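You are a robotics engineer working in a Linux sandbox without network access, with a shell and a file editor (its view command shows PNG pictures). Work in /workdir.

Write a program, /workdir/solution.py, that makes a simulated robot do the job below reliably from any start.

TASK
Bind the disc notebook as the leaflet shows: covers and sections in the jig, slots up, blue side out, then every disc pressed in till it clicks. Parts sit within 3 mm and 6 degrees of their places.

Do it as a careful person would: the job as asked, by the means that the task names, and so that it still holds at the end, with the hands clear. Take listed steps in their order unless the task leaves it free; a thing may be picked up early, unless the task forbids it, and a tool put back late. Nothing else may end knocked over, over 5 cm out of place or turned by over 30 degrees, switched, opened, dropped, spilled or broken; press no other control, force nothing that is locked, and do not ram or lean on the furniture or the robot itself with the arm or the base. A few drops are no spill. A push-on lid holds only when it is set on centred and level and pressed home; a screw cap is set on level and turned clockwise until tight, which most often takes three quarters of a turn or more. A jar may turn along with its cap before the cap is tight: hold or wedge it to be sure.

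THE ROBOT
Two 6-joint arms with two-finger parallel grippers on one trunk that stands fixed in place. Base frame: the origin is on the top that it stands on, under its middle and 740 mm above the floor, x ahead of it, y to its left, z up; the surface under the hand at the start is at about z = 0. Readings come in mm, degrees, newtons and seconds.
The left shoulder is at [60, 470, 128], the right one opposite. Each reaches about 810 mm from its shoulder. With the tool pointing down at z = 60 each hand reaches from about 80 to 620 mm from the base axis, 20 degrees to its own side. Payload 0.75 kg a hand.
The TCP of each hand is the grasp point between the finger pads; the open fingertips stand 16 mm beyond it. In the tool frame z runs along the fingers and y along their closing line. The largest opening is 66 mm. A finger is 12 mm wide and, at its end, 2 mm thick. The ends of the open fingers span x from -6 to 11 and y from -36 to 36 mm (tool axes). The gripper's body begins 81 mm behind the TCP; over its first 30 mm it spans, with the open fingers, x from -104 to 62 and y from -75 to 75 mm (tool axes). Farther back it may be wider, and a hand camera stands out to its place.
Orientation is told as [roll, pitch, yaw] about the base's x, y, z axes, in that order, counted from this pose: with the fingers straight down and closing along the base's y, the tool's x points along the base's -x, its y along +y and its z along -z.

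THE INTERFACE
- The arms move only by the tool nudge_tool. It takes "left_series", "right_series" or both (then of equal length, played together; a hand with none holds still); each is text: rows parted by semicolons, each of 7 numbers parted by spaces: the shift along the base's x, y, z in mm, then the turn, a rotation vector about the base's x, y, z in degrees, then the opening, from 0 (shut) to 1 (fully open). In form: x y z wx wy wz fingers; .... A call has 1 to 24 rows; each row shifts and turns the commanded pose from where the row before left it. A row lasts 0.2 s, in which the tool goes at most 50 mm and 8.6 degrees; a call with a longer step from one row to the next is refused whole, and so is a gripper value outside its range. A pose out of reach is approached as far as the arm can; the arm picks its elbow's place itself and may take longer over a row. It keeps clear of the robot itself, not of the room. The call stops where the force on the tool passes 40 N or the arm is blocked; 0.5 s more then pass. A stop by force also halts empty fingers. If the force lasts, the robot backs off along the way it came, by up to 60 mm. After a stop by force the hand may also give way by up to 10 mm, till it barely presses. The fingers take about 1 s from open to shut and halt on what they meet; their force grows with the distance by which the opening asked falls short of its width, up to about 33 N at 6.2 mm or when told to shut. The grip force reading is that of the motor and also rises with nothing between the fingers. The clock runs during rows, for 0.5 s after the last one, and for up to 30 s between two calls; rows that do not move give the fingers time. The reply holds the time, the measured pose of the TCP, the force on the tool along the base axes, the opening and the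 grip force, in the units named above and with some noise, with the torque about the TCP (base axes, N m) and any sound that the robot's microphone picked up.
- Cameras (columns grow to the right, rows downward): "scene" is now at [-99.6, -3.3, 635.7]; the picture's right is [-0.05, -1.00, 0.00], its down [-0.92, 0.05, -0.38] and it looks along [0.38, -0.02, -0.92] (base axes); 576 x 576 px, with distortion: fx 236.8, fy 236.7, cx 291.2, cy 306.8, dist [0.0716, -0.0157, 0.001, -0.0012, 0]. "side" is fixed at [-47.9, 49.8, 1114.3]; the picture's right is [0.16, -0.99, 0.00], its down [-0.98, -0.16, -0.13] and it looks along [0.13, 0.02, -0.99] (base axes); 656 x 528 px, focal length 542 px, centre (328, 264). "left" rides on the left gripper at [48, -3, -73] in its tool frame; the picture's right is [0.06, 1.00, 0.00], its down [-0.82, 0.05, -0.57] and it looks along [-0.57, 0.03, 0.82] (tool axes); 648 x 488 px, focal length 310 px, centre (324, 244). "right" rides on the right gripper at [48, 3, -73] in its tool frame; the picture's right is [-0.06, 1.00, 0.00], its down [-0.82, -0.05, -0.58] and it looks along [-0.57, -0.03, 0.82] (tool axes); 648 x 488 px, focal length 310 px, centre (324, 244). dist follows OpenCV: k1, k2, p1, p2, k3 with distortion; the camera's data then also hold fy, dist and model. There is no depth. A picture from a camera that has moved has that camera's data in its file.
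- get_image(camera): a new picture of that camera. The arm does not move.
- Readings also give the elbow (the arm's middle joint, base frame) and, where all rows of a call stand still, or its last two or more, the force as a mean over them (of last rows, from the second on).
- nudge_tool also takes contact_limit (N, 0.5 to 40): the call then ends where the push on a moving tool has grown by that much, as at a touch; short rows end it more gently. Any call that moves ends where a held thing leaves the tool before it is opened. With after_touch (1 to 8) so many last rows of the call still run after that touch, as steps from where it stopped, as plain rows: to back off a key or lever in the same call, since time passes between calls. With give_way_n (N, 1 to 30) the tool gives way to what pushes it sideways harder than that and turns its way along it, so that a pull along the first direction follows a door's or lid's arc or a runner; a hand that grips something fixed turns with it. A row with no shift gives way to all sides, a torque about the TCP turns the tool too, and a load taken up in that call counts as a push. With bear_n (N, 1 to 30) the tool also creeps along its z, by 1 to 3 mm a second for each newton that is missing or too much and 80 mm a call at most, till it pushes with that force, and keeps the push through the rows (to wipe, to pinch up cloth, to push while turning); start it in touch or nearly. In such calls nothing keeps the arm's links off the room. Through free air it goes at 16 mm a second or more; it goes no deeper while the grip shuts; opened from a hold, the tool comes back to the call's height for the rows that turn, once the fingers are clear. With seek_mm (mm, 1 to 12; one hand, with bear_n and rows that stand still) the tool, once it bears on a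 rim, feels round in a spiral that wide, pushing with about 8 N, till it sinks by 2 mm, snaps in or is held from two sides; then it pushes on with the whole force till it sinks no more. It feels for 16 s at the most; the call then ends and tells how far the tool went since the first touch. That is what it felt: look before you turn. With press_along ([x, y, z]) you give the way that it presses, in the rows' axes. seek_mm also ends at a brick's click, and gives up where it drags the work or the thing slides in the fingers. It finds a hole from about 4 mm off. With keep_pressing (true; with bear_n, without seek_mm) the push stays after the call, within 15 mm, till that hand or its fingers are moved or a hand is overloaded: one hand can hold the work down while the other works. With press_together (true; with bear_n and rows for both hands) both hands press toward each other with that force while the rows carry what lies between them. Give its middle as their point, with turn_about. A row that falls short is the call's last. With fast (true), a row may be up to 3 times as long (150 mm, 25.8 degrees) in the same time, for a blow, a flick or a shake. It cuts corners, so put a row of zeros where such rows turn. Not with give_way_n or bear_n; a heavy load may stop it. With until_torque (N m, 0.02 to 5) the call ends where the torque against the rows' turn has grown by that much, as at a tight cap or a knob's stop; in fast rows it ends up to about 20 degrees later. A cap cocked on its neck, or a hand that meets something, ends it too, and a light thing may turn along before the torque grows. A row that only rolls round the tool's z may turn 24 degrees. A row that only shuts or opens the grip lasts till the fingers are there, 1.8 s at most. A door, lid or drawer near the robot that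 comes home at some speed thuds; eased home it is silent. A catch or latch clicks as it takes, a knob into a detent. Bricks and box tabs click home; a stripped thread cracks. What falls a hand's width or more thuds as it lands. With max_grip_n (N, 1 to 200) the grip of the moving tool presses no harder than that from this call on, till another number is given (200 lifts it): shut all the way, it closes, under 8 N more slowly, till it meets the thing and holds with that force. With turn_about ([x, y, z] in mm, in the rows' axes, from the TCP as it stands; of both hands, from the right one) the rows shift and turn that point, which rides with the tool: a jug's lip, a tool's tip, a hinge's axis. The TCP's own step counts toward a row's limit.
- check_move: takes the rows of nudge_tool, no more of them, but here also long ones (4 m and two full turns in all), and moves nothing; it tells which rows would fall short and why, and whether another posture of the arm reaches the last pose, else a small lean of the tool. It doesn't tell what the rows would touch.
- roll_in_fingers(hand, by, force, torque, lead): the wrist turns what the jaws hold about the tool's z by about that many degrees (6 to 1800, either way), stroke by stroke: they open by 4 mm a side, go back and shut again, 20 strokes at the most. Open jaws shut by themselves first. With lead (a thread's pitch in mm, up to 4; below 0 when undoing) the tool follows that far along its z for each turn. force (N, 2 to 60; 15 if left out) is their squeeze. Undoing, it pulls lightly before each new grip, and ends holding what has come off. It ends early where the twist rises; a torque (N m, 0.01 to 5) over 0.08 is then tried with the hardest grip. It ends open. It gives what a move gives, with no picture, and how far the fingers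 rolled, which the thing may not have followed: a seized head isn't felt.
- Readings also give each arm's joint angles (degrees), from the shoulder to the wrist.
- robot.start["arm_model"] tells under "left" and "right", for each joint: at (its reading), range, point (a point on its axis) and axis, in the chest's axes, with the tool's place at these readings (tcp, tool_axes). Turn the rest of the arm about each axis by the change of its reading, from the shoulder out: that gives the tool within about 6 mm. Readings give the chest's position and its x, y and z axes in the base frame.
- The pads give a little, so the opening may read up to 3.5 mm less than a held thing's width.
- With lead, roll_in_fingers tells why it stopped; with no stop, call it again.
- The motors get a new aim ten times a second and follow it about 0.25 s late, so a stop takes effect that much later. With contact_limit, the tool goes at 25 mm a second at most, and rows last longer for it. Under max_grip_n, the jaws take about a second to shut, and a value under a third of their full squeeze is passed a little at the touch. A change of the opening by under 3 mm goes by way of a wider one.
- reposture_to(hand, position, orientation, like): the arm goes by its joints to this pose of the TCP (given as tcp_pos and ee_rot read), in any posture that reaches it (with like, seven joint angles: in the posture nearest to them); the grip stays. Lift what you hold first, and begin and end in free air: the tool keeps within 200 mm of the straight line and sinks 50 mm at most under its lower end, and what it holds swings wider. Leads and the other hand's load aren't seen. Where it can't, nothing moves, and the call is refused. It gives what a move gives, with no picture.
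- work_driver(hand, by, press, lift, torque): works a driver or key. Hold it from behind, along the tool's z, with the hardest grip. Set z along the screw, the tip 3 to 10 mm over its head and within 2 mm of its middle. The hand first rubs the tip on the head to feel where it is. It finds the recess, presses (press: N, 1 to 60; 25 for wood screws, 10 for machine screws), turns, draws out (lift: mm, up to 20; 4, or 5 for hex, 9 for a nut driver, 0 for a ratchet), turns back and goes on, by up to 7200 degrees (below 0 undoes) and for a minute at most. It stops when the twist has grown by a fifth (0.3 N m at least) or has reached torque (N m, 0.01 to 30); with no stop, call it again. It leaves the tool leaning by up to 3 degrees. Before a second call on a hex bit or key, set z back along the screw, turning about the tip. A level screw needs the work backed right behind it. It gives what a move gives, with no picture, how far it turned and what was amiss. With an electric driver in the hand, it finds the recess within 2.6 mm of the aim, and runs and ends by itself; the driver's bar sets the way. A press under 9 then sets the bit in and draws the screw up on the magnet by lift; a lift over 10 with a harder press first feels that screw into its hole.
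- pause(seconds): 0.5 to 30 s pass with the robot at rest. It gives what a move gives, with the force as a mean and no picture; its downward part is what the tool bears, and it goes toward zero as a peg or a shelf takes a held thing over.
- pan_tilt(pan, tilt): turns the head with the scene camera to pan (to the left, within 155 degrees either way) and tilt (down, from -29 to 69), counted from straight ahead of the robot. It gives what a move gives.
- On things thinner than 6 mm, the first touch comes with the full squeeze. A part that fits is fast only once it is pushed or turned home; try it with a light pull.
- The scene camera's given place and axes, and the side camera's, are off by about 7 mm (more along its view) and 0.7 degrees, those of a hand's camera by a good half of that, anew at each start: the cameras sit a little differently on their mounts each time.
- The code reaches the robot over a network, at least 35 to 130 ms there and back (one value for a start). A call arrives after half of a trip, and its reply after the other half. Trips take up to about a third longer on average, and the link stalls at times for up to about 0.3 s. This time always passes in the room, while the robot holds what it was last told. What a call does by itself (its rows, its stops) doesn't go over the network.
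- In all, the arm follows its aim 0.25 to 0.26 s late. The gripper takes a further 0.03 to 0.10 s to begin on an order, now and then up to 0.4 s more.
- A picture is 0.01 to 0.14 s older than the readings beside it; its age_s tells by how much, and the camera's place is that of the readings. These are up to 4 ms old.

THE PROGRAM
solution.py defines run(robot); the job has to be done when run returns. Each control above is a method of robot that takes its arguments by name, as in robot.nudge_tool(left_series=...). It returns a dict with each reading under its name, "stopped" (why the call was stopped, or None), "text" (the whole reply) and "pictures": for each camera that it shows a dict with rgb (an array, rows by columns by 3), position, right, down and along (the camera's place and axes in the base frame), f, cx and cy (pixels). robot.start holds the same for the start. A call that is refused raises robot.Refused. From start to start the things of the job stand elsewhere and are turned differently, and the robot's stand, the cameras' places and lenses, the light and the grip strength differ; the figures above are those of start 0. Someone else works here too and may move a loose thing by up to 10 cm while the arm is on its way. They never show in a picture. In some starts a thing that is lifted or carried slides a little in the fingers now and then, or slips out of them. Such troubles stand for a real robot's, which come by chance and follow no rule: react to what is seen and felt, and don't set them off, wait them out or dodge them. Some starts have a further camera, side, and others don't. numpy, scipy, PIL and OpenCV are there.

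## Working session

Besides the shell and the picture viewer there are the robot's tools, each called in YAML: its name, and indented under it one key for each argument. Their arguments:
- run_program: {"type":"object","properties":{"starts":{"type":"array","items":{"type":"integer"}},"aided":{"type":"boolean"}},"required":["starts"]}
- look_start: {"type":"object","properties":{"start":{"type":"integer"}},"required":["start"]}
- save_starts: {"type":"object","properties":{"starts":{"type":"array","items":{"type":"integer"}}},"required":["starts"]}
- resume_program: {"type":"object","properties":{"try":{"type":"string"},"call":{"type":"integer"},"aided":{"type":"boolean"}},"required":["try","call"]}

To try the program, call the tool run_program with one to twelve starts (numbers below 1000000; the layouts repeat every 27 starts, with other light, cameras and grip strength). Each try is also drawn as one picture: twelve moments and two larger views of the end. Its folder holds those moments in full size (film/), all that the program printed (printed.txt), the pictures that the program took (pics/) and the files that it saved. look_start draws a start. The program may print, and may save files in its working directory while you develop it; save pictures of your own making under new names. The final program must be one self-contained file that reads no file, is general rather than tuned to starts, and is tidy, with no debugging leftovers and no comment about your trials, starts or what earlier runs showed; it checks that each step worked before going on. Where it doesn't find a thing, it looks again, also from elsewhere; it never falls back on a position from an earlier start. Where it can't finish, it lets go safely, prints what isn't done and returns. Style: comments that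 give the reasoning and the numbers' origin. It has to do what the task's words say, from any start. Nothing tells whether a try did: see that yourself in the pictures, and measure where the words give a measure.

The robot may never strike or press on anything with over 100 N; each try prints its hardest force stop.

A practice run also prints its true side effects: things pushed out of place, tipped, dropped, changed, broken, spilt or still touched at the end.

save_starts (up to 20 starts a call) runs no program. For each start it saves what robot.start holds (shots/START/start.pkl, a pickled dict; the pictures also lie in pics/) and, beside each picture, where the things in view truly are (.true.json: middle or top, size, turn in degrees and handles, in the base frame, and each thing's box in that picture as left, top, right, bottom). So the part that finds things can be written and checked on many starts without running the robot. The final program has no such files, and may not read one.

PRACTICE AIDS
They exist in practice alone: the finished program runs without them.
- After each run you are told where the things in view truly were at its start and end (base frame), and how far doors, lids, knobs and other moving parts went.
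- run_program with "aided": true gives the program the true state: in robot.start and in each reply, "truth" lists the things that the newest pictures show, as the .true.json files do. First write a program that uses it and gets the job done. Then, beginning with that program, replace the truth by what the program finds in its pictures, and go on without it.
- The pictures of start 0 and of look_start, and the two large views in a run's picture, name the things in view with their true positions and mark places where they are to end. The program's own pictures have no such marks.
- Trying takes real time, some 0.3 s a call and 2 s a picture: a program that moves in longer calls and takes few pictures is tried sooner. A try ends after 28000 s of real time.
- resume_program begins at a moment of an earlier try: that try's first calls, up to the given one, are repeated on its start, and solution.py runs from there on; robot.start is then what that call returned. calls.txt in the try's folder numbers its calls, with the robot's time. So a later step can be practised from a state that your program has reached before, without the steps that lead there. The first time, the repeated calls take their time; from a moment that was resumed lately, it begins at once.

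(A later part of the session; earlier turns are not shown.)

```bash
cd /workdir; wc -l src/*.py; cat src/f_sheets.py
```

```text
  529 src/a_core.py
  117 src/b_things.py
  279 src/c_scene.py
   86 src/d_calib.py
  139 src/e_job.py
  280 src/f_sheets.py
  259 src/g_discs.py
   13 src/z_run.py
 1702 total

    # ---------------------------------------------------------------- sheets

    def in_rack(self):
        return [colour for colour in SHEETS if colour not in self.stacked]

    def bay(self, colour):
        return self.rack @ pose((0, RACK_PITCH * self.bays[colour], TOP))

    def seek_rack(self):
        """Find the rack again, from the head, after someone has moved it."""
        self.park(self.sheet_arm)
        for view in self.head_views():
            rack, _, fit = find_rack(view, self.in_rack(), self.bays, (self.rack, 120, 40))
            note('seek rack', rack[:2, 3], yaw_of(rack), fit)
            if fit > 0.35:
                self.rack = rack
                break
        self.sheet_arm.move(self.rack @ tool_pose((60, 0, TRAVEL), (-1, 0)), step=45)

    def sight_rack(self, bay, aside):
        """Look into the rack from `aside` mm to both sides of a bay, and fit its pose. Returns the two views."""
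        arm, left = self.sheet_arm, self.in_rack()
        arm.opening = FULL_OPENING
        for _ in range(4):
            views = []
            for y in (aside, -aside):
                arm.move(self.rack @ tool_pose((60, RACK_PITCH * bay + y, TOP + 83), (-1, 0)))
                views.append(arm.look())
            for shift, angle in ((24, 8), (110, 32)):
                starts = [find_rack(view, left, self.bays, (self.rack, shift, angle))[0] for view in views]
                fit = best_track(views, rack_shape(self.bays, left), starts + [self.rack], (6, 6, 0.7, 0.3, 0.3, 3),
                                 (3, 3, 0, 0, 0, 1), 0.75, tries=10)
                if fit.share > 0.65:        # the many parallel edges give a wrong pose a share of up to a half
                    break
            note('rack', fit.T[:3, 3], yaw_of(fit.T), fit.share)
            if fit.share > 0.45:
                self.rack = upright(*fit.T[:2, 3], 0, yaw_of(fit.T))
                return views
            self.seek_rack()
        raise Unfinished('the rack was not found')

    def read_rack(self):
        """Tell from close by which sheet stands in which bay, and which way the blue side faces."""
        views = self.sight_rack(0, 25)
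        solids = placed(self.rack, rack_shape(self.bays, SHEETS).solids)
        face = lattice(np.arange(-80, 81, 10), [3.5], (-15, -25, -35))

        def inward(bay):
            return -1 if bay > 0 else 1

        def match(colour, bay, points):
            return colour_at(views, colour, carry(self.rack, points * (1, inward(bay), 1) + (0, RACK_PITCH * bay, TOP)),
                             solids)

        # The blue cover's inside is as pale as the white section, so the top edges count as well.
        scores = [[match(colour, bay, face) + match(colour, bay, TABS) for bay in range(-2, 3)] for colour in SHEETS]
        self.bays = dict(zip(SHEETS, (linear_sum_assignment(scores, maximize=True)[1] - 2).tolist()))
        self.front = inward(self.bays['blue']) * (1 if match('blue', self.bays['blue'], face) > 0.4 else -1)
        note('front', self.front, match('blue', self.bays['blue'], face), self.bays, np.array(scores).ravel())

    def sight_sheet(self, colour, aside):
        """A sheet's pose in the rack, stood upright, or None if it is not there."""
        views = self.sight_rack(self.bays[colour], aside)
        # In its bay a sheet can lean by 2 degrees and slide lengthwise.
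        starts = [self.bay(colour) @ pose((x, y, 0), turn((-0.6 * y, 0, 0)))
                  for x, y in ((0, 0), (0, 2.5), (0, -2.5), (15, 0), (-15, 0))]
        others = placed(self.rack, rack_shape(self.bays, [c for c in self.in_rack() if c != colour]).solids)
        fit = best_track(views, SHEET[colour], starts, (4, 3, 0.7, 2, 0.3, 0.7), (2, 2, 0, 1, 0, 0.3), 0.8,
                         others, tries=10, prior=self.bay(colour))
        match = colour_at(views, colour, carry(fit.T, TABS))
        note(colour, gap(np.eye(4), inverse(self.bay(colour)) @ fit.T), fit.share, match)
        return upright(*fit.T[:2, 3], TOP, yaw_of(fit.T)) if fit.share > 0.48 and match > 0.3 else None

    def hover_over_sheet(self, colour):
        """Bring the open fingers just above a sheet in the rack. Returns the pose in which to grip it."""
        arm = self.sheet_arm
        for aside in (18, 26, 12, 34):
            sheet = self.sight_sheet(colour, aside)
            if sheet is None:
                continue
            arm.opening = 36            # passes between the neighbours, 45 mm to either side
            arm.move(raised(sheet, GRIP_DEPTH + 42) @ SHEET_GRIP)
            arm.settle(raised(sheet, GRIP_DEPTH + 14) @ SHEET_GRIP, 1.0)
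            # One last look, in case the rack has been moved meanwhile.
            fit = track([arm.look()], rack_shape(self.bays, self.in_rack()), self.rack, (1.5, 1.5, 1, 0.5, 0.5, 0.7))
            note('last look', gap(self.rack, fit.T), fit.share)
            if fit.share > 0.5:
                return sheet @ SHEET_GRIP
            arm.move(raised(sheet, 90) @ SHEET_GRIP)
        raise Unfinished(f'the {colour} sheet was not found')

    def take_sheet(self, colour):
        arm = self.sheet_arm
        for _ in range(3):
            grip = self.hover_over_sheet(colour)
            if arm.lower(grip, step=10) and arm.take(SHEETS[colour]):
                note('taken', gap(grip, arm.pose()), arm.held_width)
                self.source = grip, CARRY - FLOOR
                arm.move(raised(grip, 45), raised(grip, CARRY - FLOOR), step=25)
                return
            note('missed', arm.reading('opening'))
            arm.grip(36)
            arm.move(raised(grip, 90))
        raise Unfinished(f'the {colour} sheet could not be gripped')

    def take_post(self):
        """Put the disc hand where its camera sees the jig's front, and tie that camera to the jig."""
        arm, side = self.disc_arm, self.front
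        arm.move(self.at_jig((-200, 150 * side, 230), (4, -3 * side), 10),
                 self.at_jig((-200, 150 * side, 115), (4, -3 * side), 27))
        fit = best_track([arm.look()], JIG, [self.jig], (3, 3, 3, 0.4, 0.4, 0.4), (2.5, 2.5, 2.5, 0.3, 0.3, 0.3), 0.8,
                         tries=20, prior=self.jig)
        note('post', gap(self.jig, fit.T), fit.share)
        self.watch = self.jig @ inverse(fit.T) if fit.share > 0.5 else np.eye(4)

    def watching(self):
        view = self.disc_arm.look()
        view.T = self.watch @ view.T
        return view

    def watch_sheet(self, view, colour, expected, starts, spread, kicks):
        """Track a sheet at the jig in a picture from the watching hand."""
        others = self.sheet_arm.solids()[:2] + placed(self.jig, JIG.solids)
        return best_track([view], SHEET[colour], starts, spread, kicks, 0.85, others, tries=25, prior=expected)

    def shows_face(self, view, colour):
        """Whether the foremost sheet in the jig has this colour, judged above the jig's wall."""
        face = lattice(np.arange(-70, 71, 10), [0], (-18, -26, -34))
        return colour_at([view], colour, carry(self.in_slot(0, FLOOR), face)) > 0.35

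    def sheet_grip(self, colour, grip):
        """The tool's pose on the held sheet as it is now: it can slide and turn between the pads."""
        view, expected = self.watching(), self.sheet_arm.pose() @ inverse(grip)
        for shifts in ([0], (0, -15, 15, -30, 30, -45, 45)):
            starts = [expected @ twist((x, 0, -slide, 0, tilt, 0))
                      for x, slide, tilt in lattice(shifts, (0, 7, 14, 21), (0, -6, 6))]
            fit = self.watch_sheet(view, colour, expected, starts, (10, 0.8, 10, 0.8, 10, 0.8), (5, 0, 5, 0, 5, 0))
            if fit.share > 0.7:
                break
        change = gap(np.eye(4), inverse(expected) @ fit.T)
        note('in hand', change, fit.share)
        return inverse(twist(change * (1, 0, 1, 0, 1, 0))) @ grip if fit.share > 0.6 else grip

    def in_slot(self, y, z, lean=0.0):
        """A sheet's pose with its lower edge at y (toward the front) and z, leaning back by `lean`."""
        return self.jig @ pose((0, self.front * y, z), turn((self.front * lean, 0, 0))) @ pose((0, 0, SHEET_HEIGHT))

    def insert_sheet(self, colour):
        """Carry the held sheet to the jig and set it in front of the others."""
        arm, thickness, grip = self.sheet_arm, SHEETS[colour], SHEET_GRIP
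        behind = sum(SHEETS[c] for c in self.stacked)
        tight, room = behind + thickness / 2 - SLOT[1], 2 * SLOT[1] - behind - thickness
        if behind:
            # It is let go where the rear fingertip is still above the sheets behind it.
            y, lean, drop = tight + min(0.7 * room, 6.5), 0.7, GRIP_DEPTH + 1
        else:
            # The first cover is too thin to stand, so it is left leaning on the rear wall.
            y, lean, drop = tight + 4.5, 3.5, 2
        # Across first and then along the slot, which keeps well away from the robot's post.
        along = max(carry(inverse(self.jig), arm.pose()[:3, 3])[0], 150)
        above = self.in_slot(tight + 9, CARRY)
        arm.move(above @ pose((along, 0, 0)) @ grip, above @ grip, step=25)
        for _ in range(3):
            grip = self.sheet_grip(colour, grip)
            arm.settle(self.in_slot(tight + 9, TOP + 8) @ grip, 1.0)
            if arm.lower(self.in_slot(tight + 8, TOP - 14) @ grip, 9):
                arm.move(self.in_slot(y + 1, MOUTH[2] + 16) @ grip, step=12)
                grip = self.sheet_grip(colour, grip)
                arm.settle(self.in_slot(y, MOUTH[2] + 7) @ grip)
                depth = carry(grip, (PAD_X, 0, TIP))[2] + GRIP_DEPTH if behind else 0
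                if arm.lower(self.in_slot(y, FLOOR + drop - depth, lean) @ grip):
                    note('lowered', gap(arm.planned(), arm.pose()), arm.reading('contact_force'))
                    self.stacked.append(colour)
                    arm.grip(thickness + 7)
                    arm.move(raised(arm.planned(), GRIP_DEPTH + 22), step=10)
                    return
            note('held up')
            arm.move(raised(arm.planned(), CARRY - carry(arm.planned() @ inverse(grip), (0, 0, -SHEET_HEIGHT))[2]),
                     above @ grip, step=15)
        raise Unfinished(f'the {colour} sheet would not go into the jig')

    def square_up(self, y):
        """Pinch the sheets in the jig together, which stands them upright with their middle at y."""
        arm = self.sheet_arm
        pinch = self.in_slot(y, FLOOR) @ SHEET_GRIP
        arm.opening = FULL_OPENING
        arm.move(raised(pinch, 50))
        arm.lower(raised(pinch, 8), 9)
        arm.settle(pinch, 0.5)
        arm.grip(0)
        note('pinch', arm.reading('opening'), gap(pinch, arm.pose()))
        arm.grip(sum(SHEETS[c] for c in self.stacked) + 24)
        arm.move(raised(pinch, 55), step=12)

    def press_sheet(self, top):
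        """Push down a sheet that has stuck, with the shut fingertips across its top edge. Returns the height felt."""
        arm = self.sheet_arm
        x, y, _ = carry(inverse(self.jig) @ top, (12.5, 0, 0))
        press = self.jig @ tips_at((x, y, TOP), (0, self.outward))
        height = top[2, 3] - TOP + 15
        arm.opening = 0
        arm.move(raised(arm.planned(), height), raised(press, height + 10))
        arm.settle(raised(press, height))
        arm.push(raised(press, -16), step=4)        # about 12 N
        felt = carry(arm.pose(), (PAD_X, 0, TIP))[2]
        note('felt', felt)
        arm.move(raised(press, 45), step=12)
        return felt

    def seat_sheet(self, colour):
        """Square up the pack, and see that its newest sheet is down and leaves the way in free."""
        pack = sum(SHEETS[c] for c in self.stacked)
        middle = 0.0 if len(self.stacked) == len(SHEETS) else pack / 2 - SLOT[1] + 0.8
        y = middle + (pack - SHEETS[colour]) / 2
        felt_down = False
        for _ in range(5):
            if len(self.stacked) > 1:
                self.square_up(middle)
            starts = [self.in_slot(y + dy, FLOOR + dz, lean) for dy, lean in ((0, 0), (3, 6), (0, -5))
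                      for dz in (0, 8, 18)]
            view = self.watching()
            fit = self.watch_sheet(view, colour, self.in_slot(y, FLOOR), starts, (1.5, 4, 5, 4, 1, 0.5),
                                   (0, 2, 4, 2, 0, 0))
            seen = fit.share > 0.57 and self.shows_face(view, colour)
            _, top_y, top_z = carry(inverse(self.jig), fit.T[:3, 3])
            note('seated', self.front * top_y - y, top_z, fit.share, seen)
            tr(self, 'cover', 0); tr(self, 'section', 0)
            # The camera gives the height to about 3 mm; where it is in doubt, the touch decides.
            if seen and top_z > TOP + (8 if felt_down else 3.5):
                felt_down = self.press_sheet(fit.T) < TOP + 3
            elif seen and (self.front * top_y < y + 5 or colour == 'blue'):
                return
            elif len(self.stacked) == 1:
                self.square_up(middle - 2)
        raise Unfinished(f'the {colour} sheet does not stand in its place')

    def centre_pack(self):
        """Stand the white section over the slot's middle, since the discs take their places from it."""
        arm, aim = self.sheet_arm, 0.0
        for attempt in range(4):
            arm.opening = FULL_OPENING
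            arm.move(self.at_jig((85, 0, 190), (-1, 0)))
            (_, y), fit = find_pack(arm.look(), self.jig, self.front, self.pack)
            y *= self.front
            note('pack', y, fit)
            if fit > 0.4 and abs(y) < 1.3 + 0.3 * attempt:
                return
            aim = np.clip(aim - 0.3 * y, -2.5, 2.5)
            self.square_up(aim)

    def place_sheet(self, colour):
        """Bring a sheet from the rack into the jig, starting afresh if the hand is stopped or loses it."""
        arm = self.sheet_arm
        for _ in range(4):
            try:
                if not arm.held_width:
                    self.take_sheet(colour)
                self.insert_sheet(colour)
            except Blocked:
                note('blocked')
                self.rise(arm)
            except Slipped:
                note('slipped')
                # It falls straight down: into the jig, or back into its bay, where the next try looks for it.
                self.rise(arm)
                if self.shows_face(self.watching(), colour):
                    self.stacked.append(colour)
            if colour in self.stacked:
                return
        raise Unfinished(f'the {colour} sheet could not be brought into the jig')

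    def stack_sheets(self):
        for colour in self.in_rack():
            self.place_sheet(colour)
            self.seat_sheet(colour)
            checkpoint(self, colour)
        self.centre_pack()
        self.park(self.sheet_arm)
        checkpoint(self, 'centred')
```

```bash
cd /workdir; cat dev/t_order.py; cat dev/cases.py; cat dev/final.py; cat dev/mk.sh; cat dev/ed.py
```

```text
exec(open('/workdir/dev/cases.py').read())
def one(run):
    R=Run(run); n,t=R.find('rack')[0]; b=R.bench(n); good=dict(b.bays); b.bays['white'],b.bays['blue']=b.bays['blue'],b.bays['white']
    stub(b.sheet_arm,R.views(b,n,2)); NOTES.clear(); b.read_rack(); S=NOTES[-1][-1].reshape(5,5)
    tot=sorted(S[range(5),p].sum() for p in itertools.permutations(range(5)))
    return f'{run[9:]}:{NOTES[0][-1]:.2f} {b.bays==good} {b.front} {NOTES[-1][2]:.2f} {tot[-1]-tot[-2]:.2f}',
print(' | '.join(x[0] for x in pmap(one)))
exec(open('/workdir/dev/lib.py').read())
import re
from multiprocessing import Pool
cv2.setNumThreads(1)
def note(*a): pass
RUNS=[os.path.basename(d) for d in sorted(glob.glob('/workdir/runs/02[235]_*'))]
def nums(s): return np.array([float(x) for x in re.findall(r'-?\d+\.\d+',s)])
class Run:
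    def __init__(s,run):
        s.run=run; s.st,s.log=load(run); s.ck=pickle.load(open(f'/workdir/runs/{run}/check.pkl','rb'))
        s.notes=[(int(m.group(1)),m.group(2)) for m in (re.match(r'\[(\d+)\] (.*)',l) for l in open(f'/workdir/runs/{run}/notes.txt')) if m]
    def bench(s,n,after=False):
        k=min([k for k in s.ck if k>=n] or [max(s.ck)]) if after else max([k for k in s.ck if k<n] or [min(s.ck)])
        return restore(Bench,Fake(None),s.ck[k])
    def views(s,b,n,count=1): 
        out=[view_at(b,s.log,k) for k in [k for k in pics_of(s.log) if k<=n][-count:]]
        return out
    def find(s,pat): return [(n,t) for n,t in s.notes if re.match(pat,t)]
def pmap(f,runs=None):
    with Pool(2) as p: 
        for r in p.imap(f,runs or RUNS): 
            if isinstance(r,str): print(r,flush=True)
            yield r
NOTES=[]
def note(*a): NOTES.append(a)
def stub(arm,views):
    it=iter(views); arm.look=lambda: next(it); arm.move=arm.settle=lambda *a,**k: None
"""Build the final solution.py: the sources without their development lines."""
import glob,re,ast,py_compile
text=''.join(open(f).read() for f in sorted(glob.glob('/workdir/src/[a-z]_*.py')))
drop=set()
for node in ast.walk(ast.parse(text)):
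    if isinstance(node,ast.Expr) and isinstance(node.value,ast.Call) and getattr(node.value.func,'id','') in('note','tr','checkpoint'):
        drop|=set(range(node.lineno,node.end_lineno+1))
text=''.join(l for k,l in enumerate(text.splitlines(True),1) if k not in drop)
open('/workdir/solution.py','w').write(text); py_compile.compile('/workdir/solution.py',doraise=True)
print(len(text.splitlines()),'lines; longest',max(map(len,text.splitlines())))
#!/bin/bash
# usage: mk.sh main.py  -> development build in solution.py
cd /workdir; (cat src/[a-y]_*.py; sed 's/^def run(/def final_run(/' src/z_run.py; cat dev/wrap.py $1) > solution.py; python3 -m py_compile solution.py
def sub(f,a,b,n=1):
    f='/workdir/src/'+f if '/' not in f else f
    s=open(f).read(); assert s.count(a)>=1,(f,a); open(f,'w').write(s.replace(a,b) if n==0 else s.replace(a,b,n))
def between(f,a,b,new):
    f='/workdir/src/'+f if '/' not in f else f
    s=open(f).read(); i=s.index(a); j=s.index(b,i) if b else len(s); open(f,'w').write(s[:i]+new+s[j:])
```

```bash
cd /workdir; cat src/a_core.py
```

```text
import contextlib
import itertools
from collections import namedtuple

import cv2
import numpy as np
from scipy.optimize import least_squares, linear_sum_assignment
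from scipy.spatial import ConvexHull


class Unfinished(Exception):
    """A step could not be done; the message says which."""


class Blocked(Unfinished):
    """A move through what should have been free air was stopped."""


class Slipped(Unfinished):
    """What the hand held has left it."""


# ------------------------------------------------------------------ geometry
# Millimetres and degrees throughout. A pose is a 4 x 4 matrix.

def turn(vector):
    return cv2.Rodrigues(np.radians(np.asarray(vector, float)))[0]


def turn_of(R):
    """Rotation vector of R (not meant for half turns)."""
    axis = np.array([R[2, 1] - R[1, 2], R[0, 2] - R[2, 0], R[1, 0] - R[0, 1]]) / 2
    sine = np.linalg.norm(axis)
    return axis * (np.degrees(np.arctan2(sine, (np.trace(R) - 1) / 2)) / max(sine, 1e-12))


def pose(position=(0, 0, 0), R=None):
    T = np.eye(4)
    T[:3, 3] = position
    if R is not None:
        T[:3, :3] = R
    return T


def upright(x, y, z, yaw):
    return pose((x, y, z), turn((0, 0, yaw)))


def twist(x):
    return pose(x[:3], turn(x[3:]))


def inverse(T):
    return pose(-T[:3, :3].T @ T[:3, 3], T[:3, :3].T)


def carry(T, points):
    return np.asarray(points, float) @ T[:3, :3].T + T[:3, 3]


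def gap(A, B):
    """Shift and turn, in the outer frame, that take pose A to pose B."""
    return np.r_[B[:3, 3] - A[:3, 3], turn_of(B[:3, :3] @ A[:3, :3].T)]


def shifted(T, x):
    """Pose T shifted, and turned about its own origin, in the outer frame."""
    return pose(T[:3, 3] + x[:3], turn(x[3:]) @ T[:3, :3] if len(x) > 3 else T[:3, :3])


def raised(T, dz):
    return shifted(T, (0, 0, dz))


def yaw_of(T):
    return np.degrees(np.arctan2(T[1, 0], T[0, 0]))


def unit(v):
    v = np.asarray(v, float)
    return v / np.maximum(np.linalg.norm(v, axis=-1, keepdims=True), 1e-12)


def lattice(xs, ys, zs):
    return np.array(list(itertools.product(xs, ys, zs)), float)


def tool_pose(position, ahead, lean=0.0):
    """Fingers down with the camera looking toward `ahead`; `lean` swings the fingers that way too."""
    x = -unit([ahead[0], ahead[1], 0])
    z = np.array([0, 0, -1.0])
    y = np.cross(z, x)
    return pose(position, turn(-lean * y) @ np.column_stack([x, y, z]))


def tips_at(position, ahead, lean=0.0):
    """The same, but with the middle of the fingertips at `position`."""
    return tool_pose(position, ahead, lean) @ pose((-PAD_X, 0, -TIP))


# ---------------------------------------------------------------------- arms

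JOINTS = [0, 1, 3, 4, 5, 6]         # the third of the seven listed joints is a dummy
FULL_OPENING = 66.0
TIP = 16.0                          # the fingertips stand this far beyond the TCP
PAD_X = 2.7                         # the middle of the fingertip, along the tool's x
# Both in degrees for each joint, measured as the lag behind the aim in slow moves there and back:
# half the difference, and the mean for each mm that a degree of the joint lifts the tool.
DEAD_BAND = np.array([0.3, 0.68, 0.5, 0.18, 0.16, 0.25])
SAG = np.array([0, 0.105, 0.085, 0, 0, 0])


class Link:
    """The robot's interface, with the newest readings."""

    def __init__(self, robot):
        self.robot = robot
        self.now = robot.start
        self.clicks = 0

    def call(self, name, **arguments):
        reply = getattr(self.robot, name)(**arguments)
        self.clicks += any(word in str(reply.get('heard')) for word in ('snap', 'click'))
        if 'left_tcp_pos' in reply:
            self.now = reply
        return reply

    def picture(self, camera):
        return self.call('get_image', camera=camera)['pictures'][camera]


class Arm:
    """One arm, commanded in true poses.

    Two errors lie between a command and the fingers. Friction leaves each joint short of its
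    aim by a dead band, which the readings show and `move` adds in advance. The joints' zeros are
    off, which only pictures show; `adjust` fills in `zeros` and `mount`.
    """

    def __init__(self, link, side):
        self.link, self.side = link, side
        start = link.now
        model = start['arm_model'][side]
        chest = pose(start['chest position'], np.array(start['chest axes']).T)
        self.at = np.array(model['at'])[JOINTS]
        self.limits = np.array(model['range'])[JOINTS]
        self.points = carry(chest, np.array(model['point'])[JOINTS])
        self.axes = unit(np.array(model['axis'])[JOINTS] @ chest[:3, :3].T)
        left, _, right = np.linalg.svd(np.array(model['tool_axes']).T)
        self.tool_at = chest @ pose(model['tcp'], left @ right)
        self.zeros = np.zeros(6)
        self.mount = self.fitted_mount = inverse(self.read_pose()) @ camera_pose(start['pictures'][side])
        self.opening = FULL_OPENING
        self.held_width = 0.0
        # The motors' aim is plan + sag + slack. `bias` is the learnt part of the sag, and `slack`
        # swings across the dead band with the joint's direction.
        self.plan = self.joints()
        self.aim = self.joints()
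        self.bias, self.slack = np.zeros(6), np.zeros(6)
        self.anchored = False

    def reading(self, name):
        return self.link.now[f'{self.side}_{name}']

    def read_pose(self):
        roll, pitch, yaw = self.reading('ee_rot')
        R = turn((0, 0, yaw)) @ turn((0, pitch, 0)) @ turn((roll, 0, 0)) @ np.diag([-1.0, 1, -1])
        return pose(self.reading('tcp_pos'), R)

    def chain(self, q):
        """Tool pose and Jacobian (per degree) at joint angles q."""
        T, points, axes = np.eye(4), [], []
        for axis, point, angle in zip(self.axes, self.points, q - self.at):
            points.append(carry(T, point))
            axes.append(T[:3, :3] @ axis)
            R = turn(axis * angle)
            T = T @ pose(point - R @ point, R)
        T = T @ self.tool_at
        return T, np.vstack([np.radians(np.cross(axes, T[:3, 3] - np.array(points))).T, np.array(axes).T])

    def solve(self, T, q, low=-np.inf, high=np.inf):
        """Joint angles for tool pose T, on the same branch as q. At a bound, the tool's direction gives way."""
        q = np.clip(q, low, high)
        weights = np.array([1, 1, 1, 0.5, 0.5, 0.5])
        for _ in range(40):
            now, jacobian = self.chain(q)
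            jacobian, miss = jacobian * weights[:, None], gap(now, T) * weights
            for _ in range(3):
                step = np.linalg.solve(jacobian.T @ jacobian + 1e-4 * np.eye(6), jacobian.T @ miss)
                held = ((q <= low) & (step < 0)) | ((q >= high) & (step > 0))
                if not held.any():
                    break
                jacobian[:, held] = 0
            largest = np.abs(step).max()
            q = np.clip(q + step * min(1.0, 15 / max(largest, 1e-9)), low, high)
            if largest < 1e-3:
                break
        return q

    def joints_for(self, T):
        """The joint readings for a true tool pose, 4 degrees inside the limits and with the elbow bent."""
        low, high = (self.limits + (4, -4)).T
        low[2] = 28.0       # the arm is straight at about 9
        return self.solve(T, self.plan + self.zeros, low + self.zeros, high + self.zeros) - self.zeros

    def joints(self):
        # The pose is read more finely than the joint angles, so these are worked out from it.
        return self.solve(self.read_pose(), np.array(self.reading('joint angles'))[JOINTS])

    def pose(self):
        return self.chain(self.joints() + self.zeros)[0]

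    def reaches(self, T):
        return np.abs(gap(self.chain(self.joints_for(T) + self.zeros)[0], T)).max() < 0.1

    def loaded(self, q):
        """The aim under which the arm sags to joint angles q."""
        return q + self.bias + SAG * self.chain(q)[1][2]

    def anchor(self):
        """Set the motors' aim outright, in free air: rows only shift it, from a start that no reading tells."""
        T = raised(self.read_pose(), 6)     # about the sag
        try:
            self.link.call('reposture_to', hand=self.side, position=T[:3, 3].tolist(),
                           orientation=list(self.reading('ee_rot')), like=list(self.reading('joint angles')))
        except self.link.robot.Refused:
            return
        self.plan, self.slack, self.anchored = self.joints(), np.zeros(6), True
        self.aim = self.solve(T, self.plan)

    def rows(self, steps):
        text = '; '.join(' '.join(f'{v:.3f}' for v in (*step, self.opening / FULL_OPENING)) for step in steps)
        return {f'{self.side}_series': text}

    def clears(self, T):
        """Whether the robot would let the hand go to a pose: it stops short of its own body."""
        step = gap(self.chain(self.aim)[0], self.chain(self.loaded(self.joints_for(T)))[0])
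        return 'fall short' not in self.link.call('check_move', **self.rows([step]))['text']

    def send(self, aims):
        """Play a list of joint aims as rows. Returns False if the call was stopped or fell short."""
        steps, last = [], self.chain(self.aim)[0]
        for aim in aims:
            T = self.chain(aim)[0]
            step = gap(last, T)
            parts = int(max(np.linalg.norm(step[:3]) / 49, np.linalg.norm(step[3:]) / 8.4)) + 1
            steps += [step / parts] * parts
            last = T
        self.aim = aims[-1]
        for first in range(0, len(steps), 24):
            reply = self.link.call('nudge_tool', **self.rows(steps[first:first + 24]))
            done = not reply['stopped'] and 'out of reach' not in reply['text']
            if not done:
                # A stop puts the aim on the reading; a row that falls short leaves it where it got to.
                self.plan, self.slack, self.anchored = self.joints(), np.zeros(6), False
                self.aim = self.plan if reply['stopped'] else self.loaded(self.plan)
                break
        if self.reading('opening') < 0.4 * self.held_width or (self.held_width and 'left the tool' in reply['text']):
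            # The robot may tell of the loss only in the next call and stop that, so it is one that stands still.
            self.grip(12)
            raise Slipped(f'a part slipped out of the {self.side} hand')
        return done

    def aim_for(self, q):
        """The next aim on a planned path; a joint that turns back crosses its dead band first."""
        self.slack = np.clip(self.slack + 8 * (q - self.plan), -DEAD_BAND, DEAD_BAND)
        self.plan = q
        return self.loaded(q) + self.slack

    def planned(self):
        return self.chain(self.plan + self.zeros)[0]

    def line(self, goal, step):
        """Aims for a straight line to a true tool pose, eased at both ends."""
        here = self.planned()
        whole = gap(here, goal)
        count = int(1.3 * max(np.linalg.norm(whole[:3]) / step, np.linalg.norm(whole[3:]) / 7)) + 2
        parts = np.arange(1, count + 1) / count
        return [self.aim_for(self.joints_for(shifted(here, whole * part)))
                for part in 0.4 * parts + 0.3 * (1 - np.cos(np.pi * parts))]

    def push(self, *goals, step):
        """Go through true tool poses, `step` mm a row at most. Returns False if the call ended early."""
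        aims = [aim for goal in goals for aim in self.line(goal, step)]
        return self.send(aims + aims[-1:])

    def learn(self, share):
        """In free air, what the joints are short of the plan is more sag, of 2 degrees at most."""
        self.bias = np.clip(self.bias + share * (self.plan - self.joints()), -2, 2)

    def move(self, *goals, step=30.0):
        """Go through true tool poses in free air."""
        if not self.push(*goals, step=step):
            raise Blocked(f'the {self.side} hand was stopped on its way')
        self.learn(np.where(np.abs(self.slack) == DEAD_BAND, 0.7, 0.4))
        if not self.anchored and self.pose()[2, 3] > 190:
            self.anchor()

    def settle(self, goal, within=0.7):
        """Go to a pose exactly, in free air, ready to go on downward.

        A joint's lag repeats only if it always comes in from the same side, so each try backs
        every joint off by a quarter degree and brings it in again, slowly. Height may be three
        times as far off as `within`.
        """
        q = self.joints_for(goal)
        down = np.linalg.solve(self.chain(q)[1], [0, 0, -1, 0, 0, 0])
        way = np.where(down < 0, -1, 1)
        back = q - 0.25 * way - 2 * down
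        for gain in (1.0, 0.6, 0.5, 0.5, 0.5, 0.5):
            aims = self.line(self.chain(back + self.zeros)[0], 20)
            self.plan, self.slack = q, way * DEAD_BAND
            first, last = self.loaded(back) - self.slack, self.loaded(q) + self.slack
            done = self.send(aims + list(np.linspace(first, last, 6)) + [last])
            miss = gap(self.pose(), self.planned())
            if not done or (gain < 1 and np.linalg.norm(miss[:3]) > 8):
                raise Blocked(f'something held the {self.side} hand back')
            if np.linalg.norm(miss[:3] * (1, 1, 1 / 3)) < within and np.linalg.norm(miss[3:]) < 0.3 + 0.3 * within:
                return
            self.learn(gain)

    def lower(self, goal, step=6.0):
        """Go down to a pose where something may be in the way. Returns False if the hand is held up.

        The arm gives about 1 mm per newton, so stages of 18 mm keep the force low; in free air it
        ends up to 6 mm off.
        """
        start = self.planned()
        whole = gap(start, goal)
        stages = int(np.linalg.norm(whole[:3]) / 18) + 1
        for part in np.arange(1, stages + 1) / stages:
            if not self.push(shifted(start, whole * part), step=step):
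                return False
            if self.pose()[2, 3] - self.planned()[2, 3] > 8:
                return False
        return True

    def grip(self, opening):
        self.opening, self.held_width = opening, 0.0
        self.send([self.aim] * 3)
        return self.reading('opening')

    def take(self, thickness):
        """Shut the fingers and say whether they hold something this thick (the pads give up to 3.5 mm)."""
        width = self.grip(0)
        if max(0.6, thickness - 3.5) <= width <= thickness + 1:
            self.held_width = width
        return self.held_width > 0

    def finger_corners(self):
        """The corners of the two tapering fingers as they stand now, in the tool frame."""
        half = self.reading('opening') / 2
        return [np.array([(x, s * (half + y), z) for xs, ys, z in FINGER_SECTIONS for x in xs for y in ys])
                for s in (1, -1)]

    def solids(self):
        """What this hand hides from another camera."""
        return placed(self.pose(), [solid(corners) for corners in self.finger_corners()] + [GRIPPER_BODY])

    def look(self):
        """A picture from the hand's camera, placed by the calibrated arm, with the fingers masked."""
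        view = View(self.link.picture(self.side), self.pose() @ self.mount)
        mask = np.zeros(view.hidden.shape, np.uint8)
        for corners in self.finger_corners():
            pixels = view.project(carry(self.pose(), corners))
            cv2.fillConvexPoly(mask, cv2.convexHull(np.round(pixels).astype(np.int32)), 1)
        view.hidden = cv2.dilate(mask, np.ones((9, 9))) > 0
        return view


# ------------------------------------------------------------------ pictures

def camera_pose(picture):
    left, _, right = np.linalg.svd(np.column_stack([picture[k] for k in ('right', 'down', 'along')]))
    return pose(picture['position'], left @ right)


class View:
    """A picture with its camera. `hidden` marks pixels that must not be used."""

    def __init__(self, picture, T=None):
        self.T = camera_pose(picture) if T is None else T
        self.focal = np.array([picture['f'], picture.get('fy', picture['f'])])
        self.centre = np.array([picture['cx'], picture['cy']]) - 0.5
        self.rgb = np.asarray(picture['rgb'])
        if picture.get('dist') is not None and np.any(picture['dist']):
            K = np.array([[self.focal[0], 0, self.centre[0]], [0, self.focal[1], self.centre[1]], [0, 0, 1]])
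            self.rgb = cv2.undistort(self.rgb, K, np.array(picture['dist'], float))
        # The root evens out contrast between lit and shaded parts.
        self.soft = cv2.GaussianBlur(np.sqrt(self.rgb.astype(np.float32)), (0, 0), 0.6)
        self.hidden = np.zeros(self.rgb.shape[:2], bool)

    def project(self, points):
        local = (points - self.T[:3, 3]) @ self.T[:3, :3]
        return local[..., :2] / np.maximum(local[..., 2:], 1.0) * self.focal + self.centre

    def on_level(self, pixels, z):
        """Where the rays through these pixels meet the level z."""
        pixels = np.asarray(pixels, float)
        rays = np.concatenate([(pixels - self.centre) / self.focal, np.ones_like(pixels[..., :1])], -1)
        rays = rays @ self.T[:3, :3].T
        return self.T[:3, 3] + rays * ((z - self.T[2, 3]) / np.minimum(rays[..., 2:], -1e-3))

    def shows(self, pixels, margin=3):
        height, width = self.hidden.shape
        inside = (pixels > margin).all(-1) & (pixels < [width - 1 - margin, height - 1 - margin]).all(-1)
        return inside & ~at_pixels(self.hidden, pixels)


def at_pixels(image, pixels):
    columns = np.clip(pixels[..., 0] + 0.5, 0, image.shape[1] - 1).astype(np.intp)
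    rows = np.clip(pixels[..., 1] + 0.5, 0, image.shape[0] - 1).astype(np.intp)
    return image[rows, columns]


def between_pixels(image, pixels):
    pixels = pixels.astype(np.float32)
    return cv2.remap(image, pixels[..., 0], pixels[..., 1], cv2.INTER_LINEAR, borderMode=cv2.BORDER_REPLICATE)


def solid(corners):
    """A convex body as the planes that bound it."""
    return np.unique(np.round(ConvexHull(np.array(corners, float)).equations, 5), axis=0)


def box(xs, ys, zs):
    return solid(list(itertools.product(xs, ys, zs)))


def ring(radius, sides):
    """Corners of a closed polygon in the xy plane that stands for a circle."""
    angles = np.linspace(0, 2 * np.pi, sides + 1)
    return radius * (1 + 3.3 / sides ** 2) * np.column_stack([np.cos(angles), np.sin(angles), 0 * angles])


def path(corners):
    return list(zip(corners, corners[1:]))


def placed(T, solids):
    return [planes @ inverse(T) for planes in solids]


def blocked(points, eye, solids):
    """Which points are hidden from the eye. The solids shrink a little so as not to hide their own edges."""
    result = np.zeros(len(points), bool)
    for planes in solids:
        height = points @ planes[:, :3].T + planes[:, 3] + 0.2
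        slope = (eye - points) @ planes[:, :3].T
        crossing = -height / np.where(np.abs(slope) < 1e-9, 1e-9, slope)
        enters = np.where(slope <= -1e-9, crossing, 0).max(1)
        leaves = np.where(slope > -1e-9, crossing, 1).min(1)
        result |= np.maximum(enters, 0) < np.minimum(leaves, 1)
    return result


class Shape:
    """A thing's edges, as points with directions, and the solids that make it up."""

    def __init__(self, edges, solids=(), spacing=4.0):
        points, directions, labels = [], [], []
        for label, (a, b) in enumerate(np.array(edges, float)):
            count = max(2, min(int(np.linalg.norm(b - a) / spacing), 32))
            points += [a + (b - a) * (k + 1) / (count + 1) for k in range(count)]
            directions += [unit(b - a)] * count
            labels += [label] * count
        self.points, self.directions, self.labels = np.array(points), np.array(directions), np.array(labels)
        self.solids = list(solids)

    def outline(self, view, T, others=()):
        """The edge points that this view shows: their numbers, pixels and normals in the picture."""
        points = carry(T, self.points)
        pixels = view.project(points)
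        seen = np.flatnonzero(view.shows(pixels))
        seen = seen[~blocked(points[seen], view.T[:3, 3], placed(T, self.solids) + list(others))]
        along = view.project(points[seen] + self.directions[seen] @ T[:3, :3].T) - pixels[seen]
        return seen, pixels[seen], unit(along[:, ::-1] * [1, -1])


def find_edges(view, pixels, normals, reach):
    """Offset along each normal to the strongest edge nearby, and that edge's contrast."""
    offsets = np.arange(-reach - 1, reach + 1.01, 0.5)
    line = pixels[:, None] + normals[:, None] * offsets[:, None]
    sideways = (normals[:, ::-1] * [1, -1])[:, None]
    profile = sum(between_pixels(view.soft, line + k * sideways) for k in (-1.5, 0, 1.5)) / 3
    slope, offsets = np.linalg.norm(profile[:, 2:] - profile[:, :-2], axis=2), offsets[1:-1]
    peak = (slope[:, 1:-1] >= slope[:, 2:]) & (slope[:, 1:-1] > slope[:, :-2])
    best = np.argmax(peak * slope[:, 1:-1] * np.exp(-(offsets[1:-1] / reach) ** 2), 1)
    each = np.arange(len(pixels))
    before, top, after = (slope[each, best + k] for k in range(3))
    vertex = 0.25 * (before - after) / np.minimum(before - 2 * top + after, -1e-6)
    return offsets[best + 1] + np.clip(vertex, -0.5, 0.5), top * peak[each, best]


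Fit = namedtuple('Fit', 'T share covariance')


def track(views, shape, T, spread, reaches=(6, 4, 3, 2, 2), others=(), prior=None):
    """Fit a shape's pose to the edges in the views.

    `spread` is how far the pose may lie from `prior` (by default the first guess T), along and
    about the shape's own axes. The fit holds the pose, the share of edge points that met an edge,
    and the pose's covariance on those axes for edges that are good to a pixel.
    """
    prior = T if prior is None else prior
    stiffness = 1 / np.asarray(spread, float) ** 2
    for reach in reaches:
        matches = []
        for view in views:
            seen, pixels, normals = shape.outline(view, T, others)
            if len(seen):
                offsets, contrast = find_edges(view, pixels, normals, reach)
                matches.append((view, shape.points[seen], pixels + normals * offsets[:, None], normals, contrast))
        if not matches:
            return Fit(T, 0.0, np.diag(1 / stiffness))
        contrast = np.concatenate([m[4] for m in matches])

        def misses(at):
            return np.concatenate([((v.project(carry(at, p)) - q) * n).sum(1) for v, p, q, n, _ in matches])

        for _ in range(4):
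            miss = misses(T)
            jacobian = np.array([misses(T @ twist(1e-3 * e)) - miss for e in np.eye(6)]).T / 1e-3
            # Faint edges (wood grain) count little, and far ones hardly at all.
            weight = np.clip(contrast / 0.6, 0, 1) ** 2 / (1 + (3 * miss / reach) ** 2) ** 2
            drift = gap(np.eye(4), inverse(prior) @ T)
            covariance = np.linalg.inv(jacobian.T @ (jacobian * weight[:, None]) + np.diag(stiffness))
            T = T @ twist(-covariance @ (jacobian.T @ (weight * miss) + stiffness * drift))
    return Fit(T, float(np.mean((np.abs(misses(T)) < 0.8) & (contrast > 0.25))), covariance)
```

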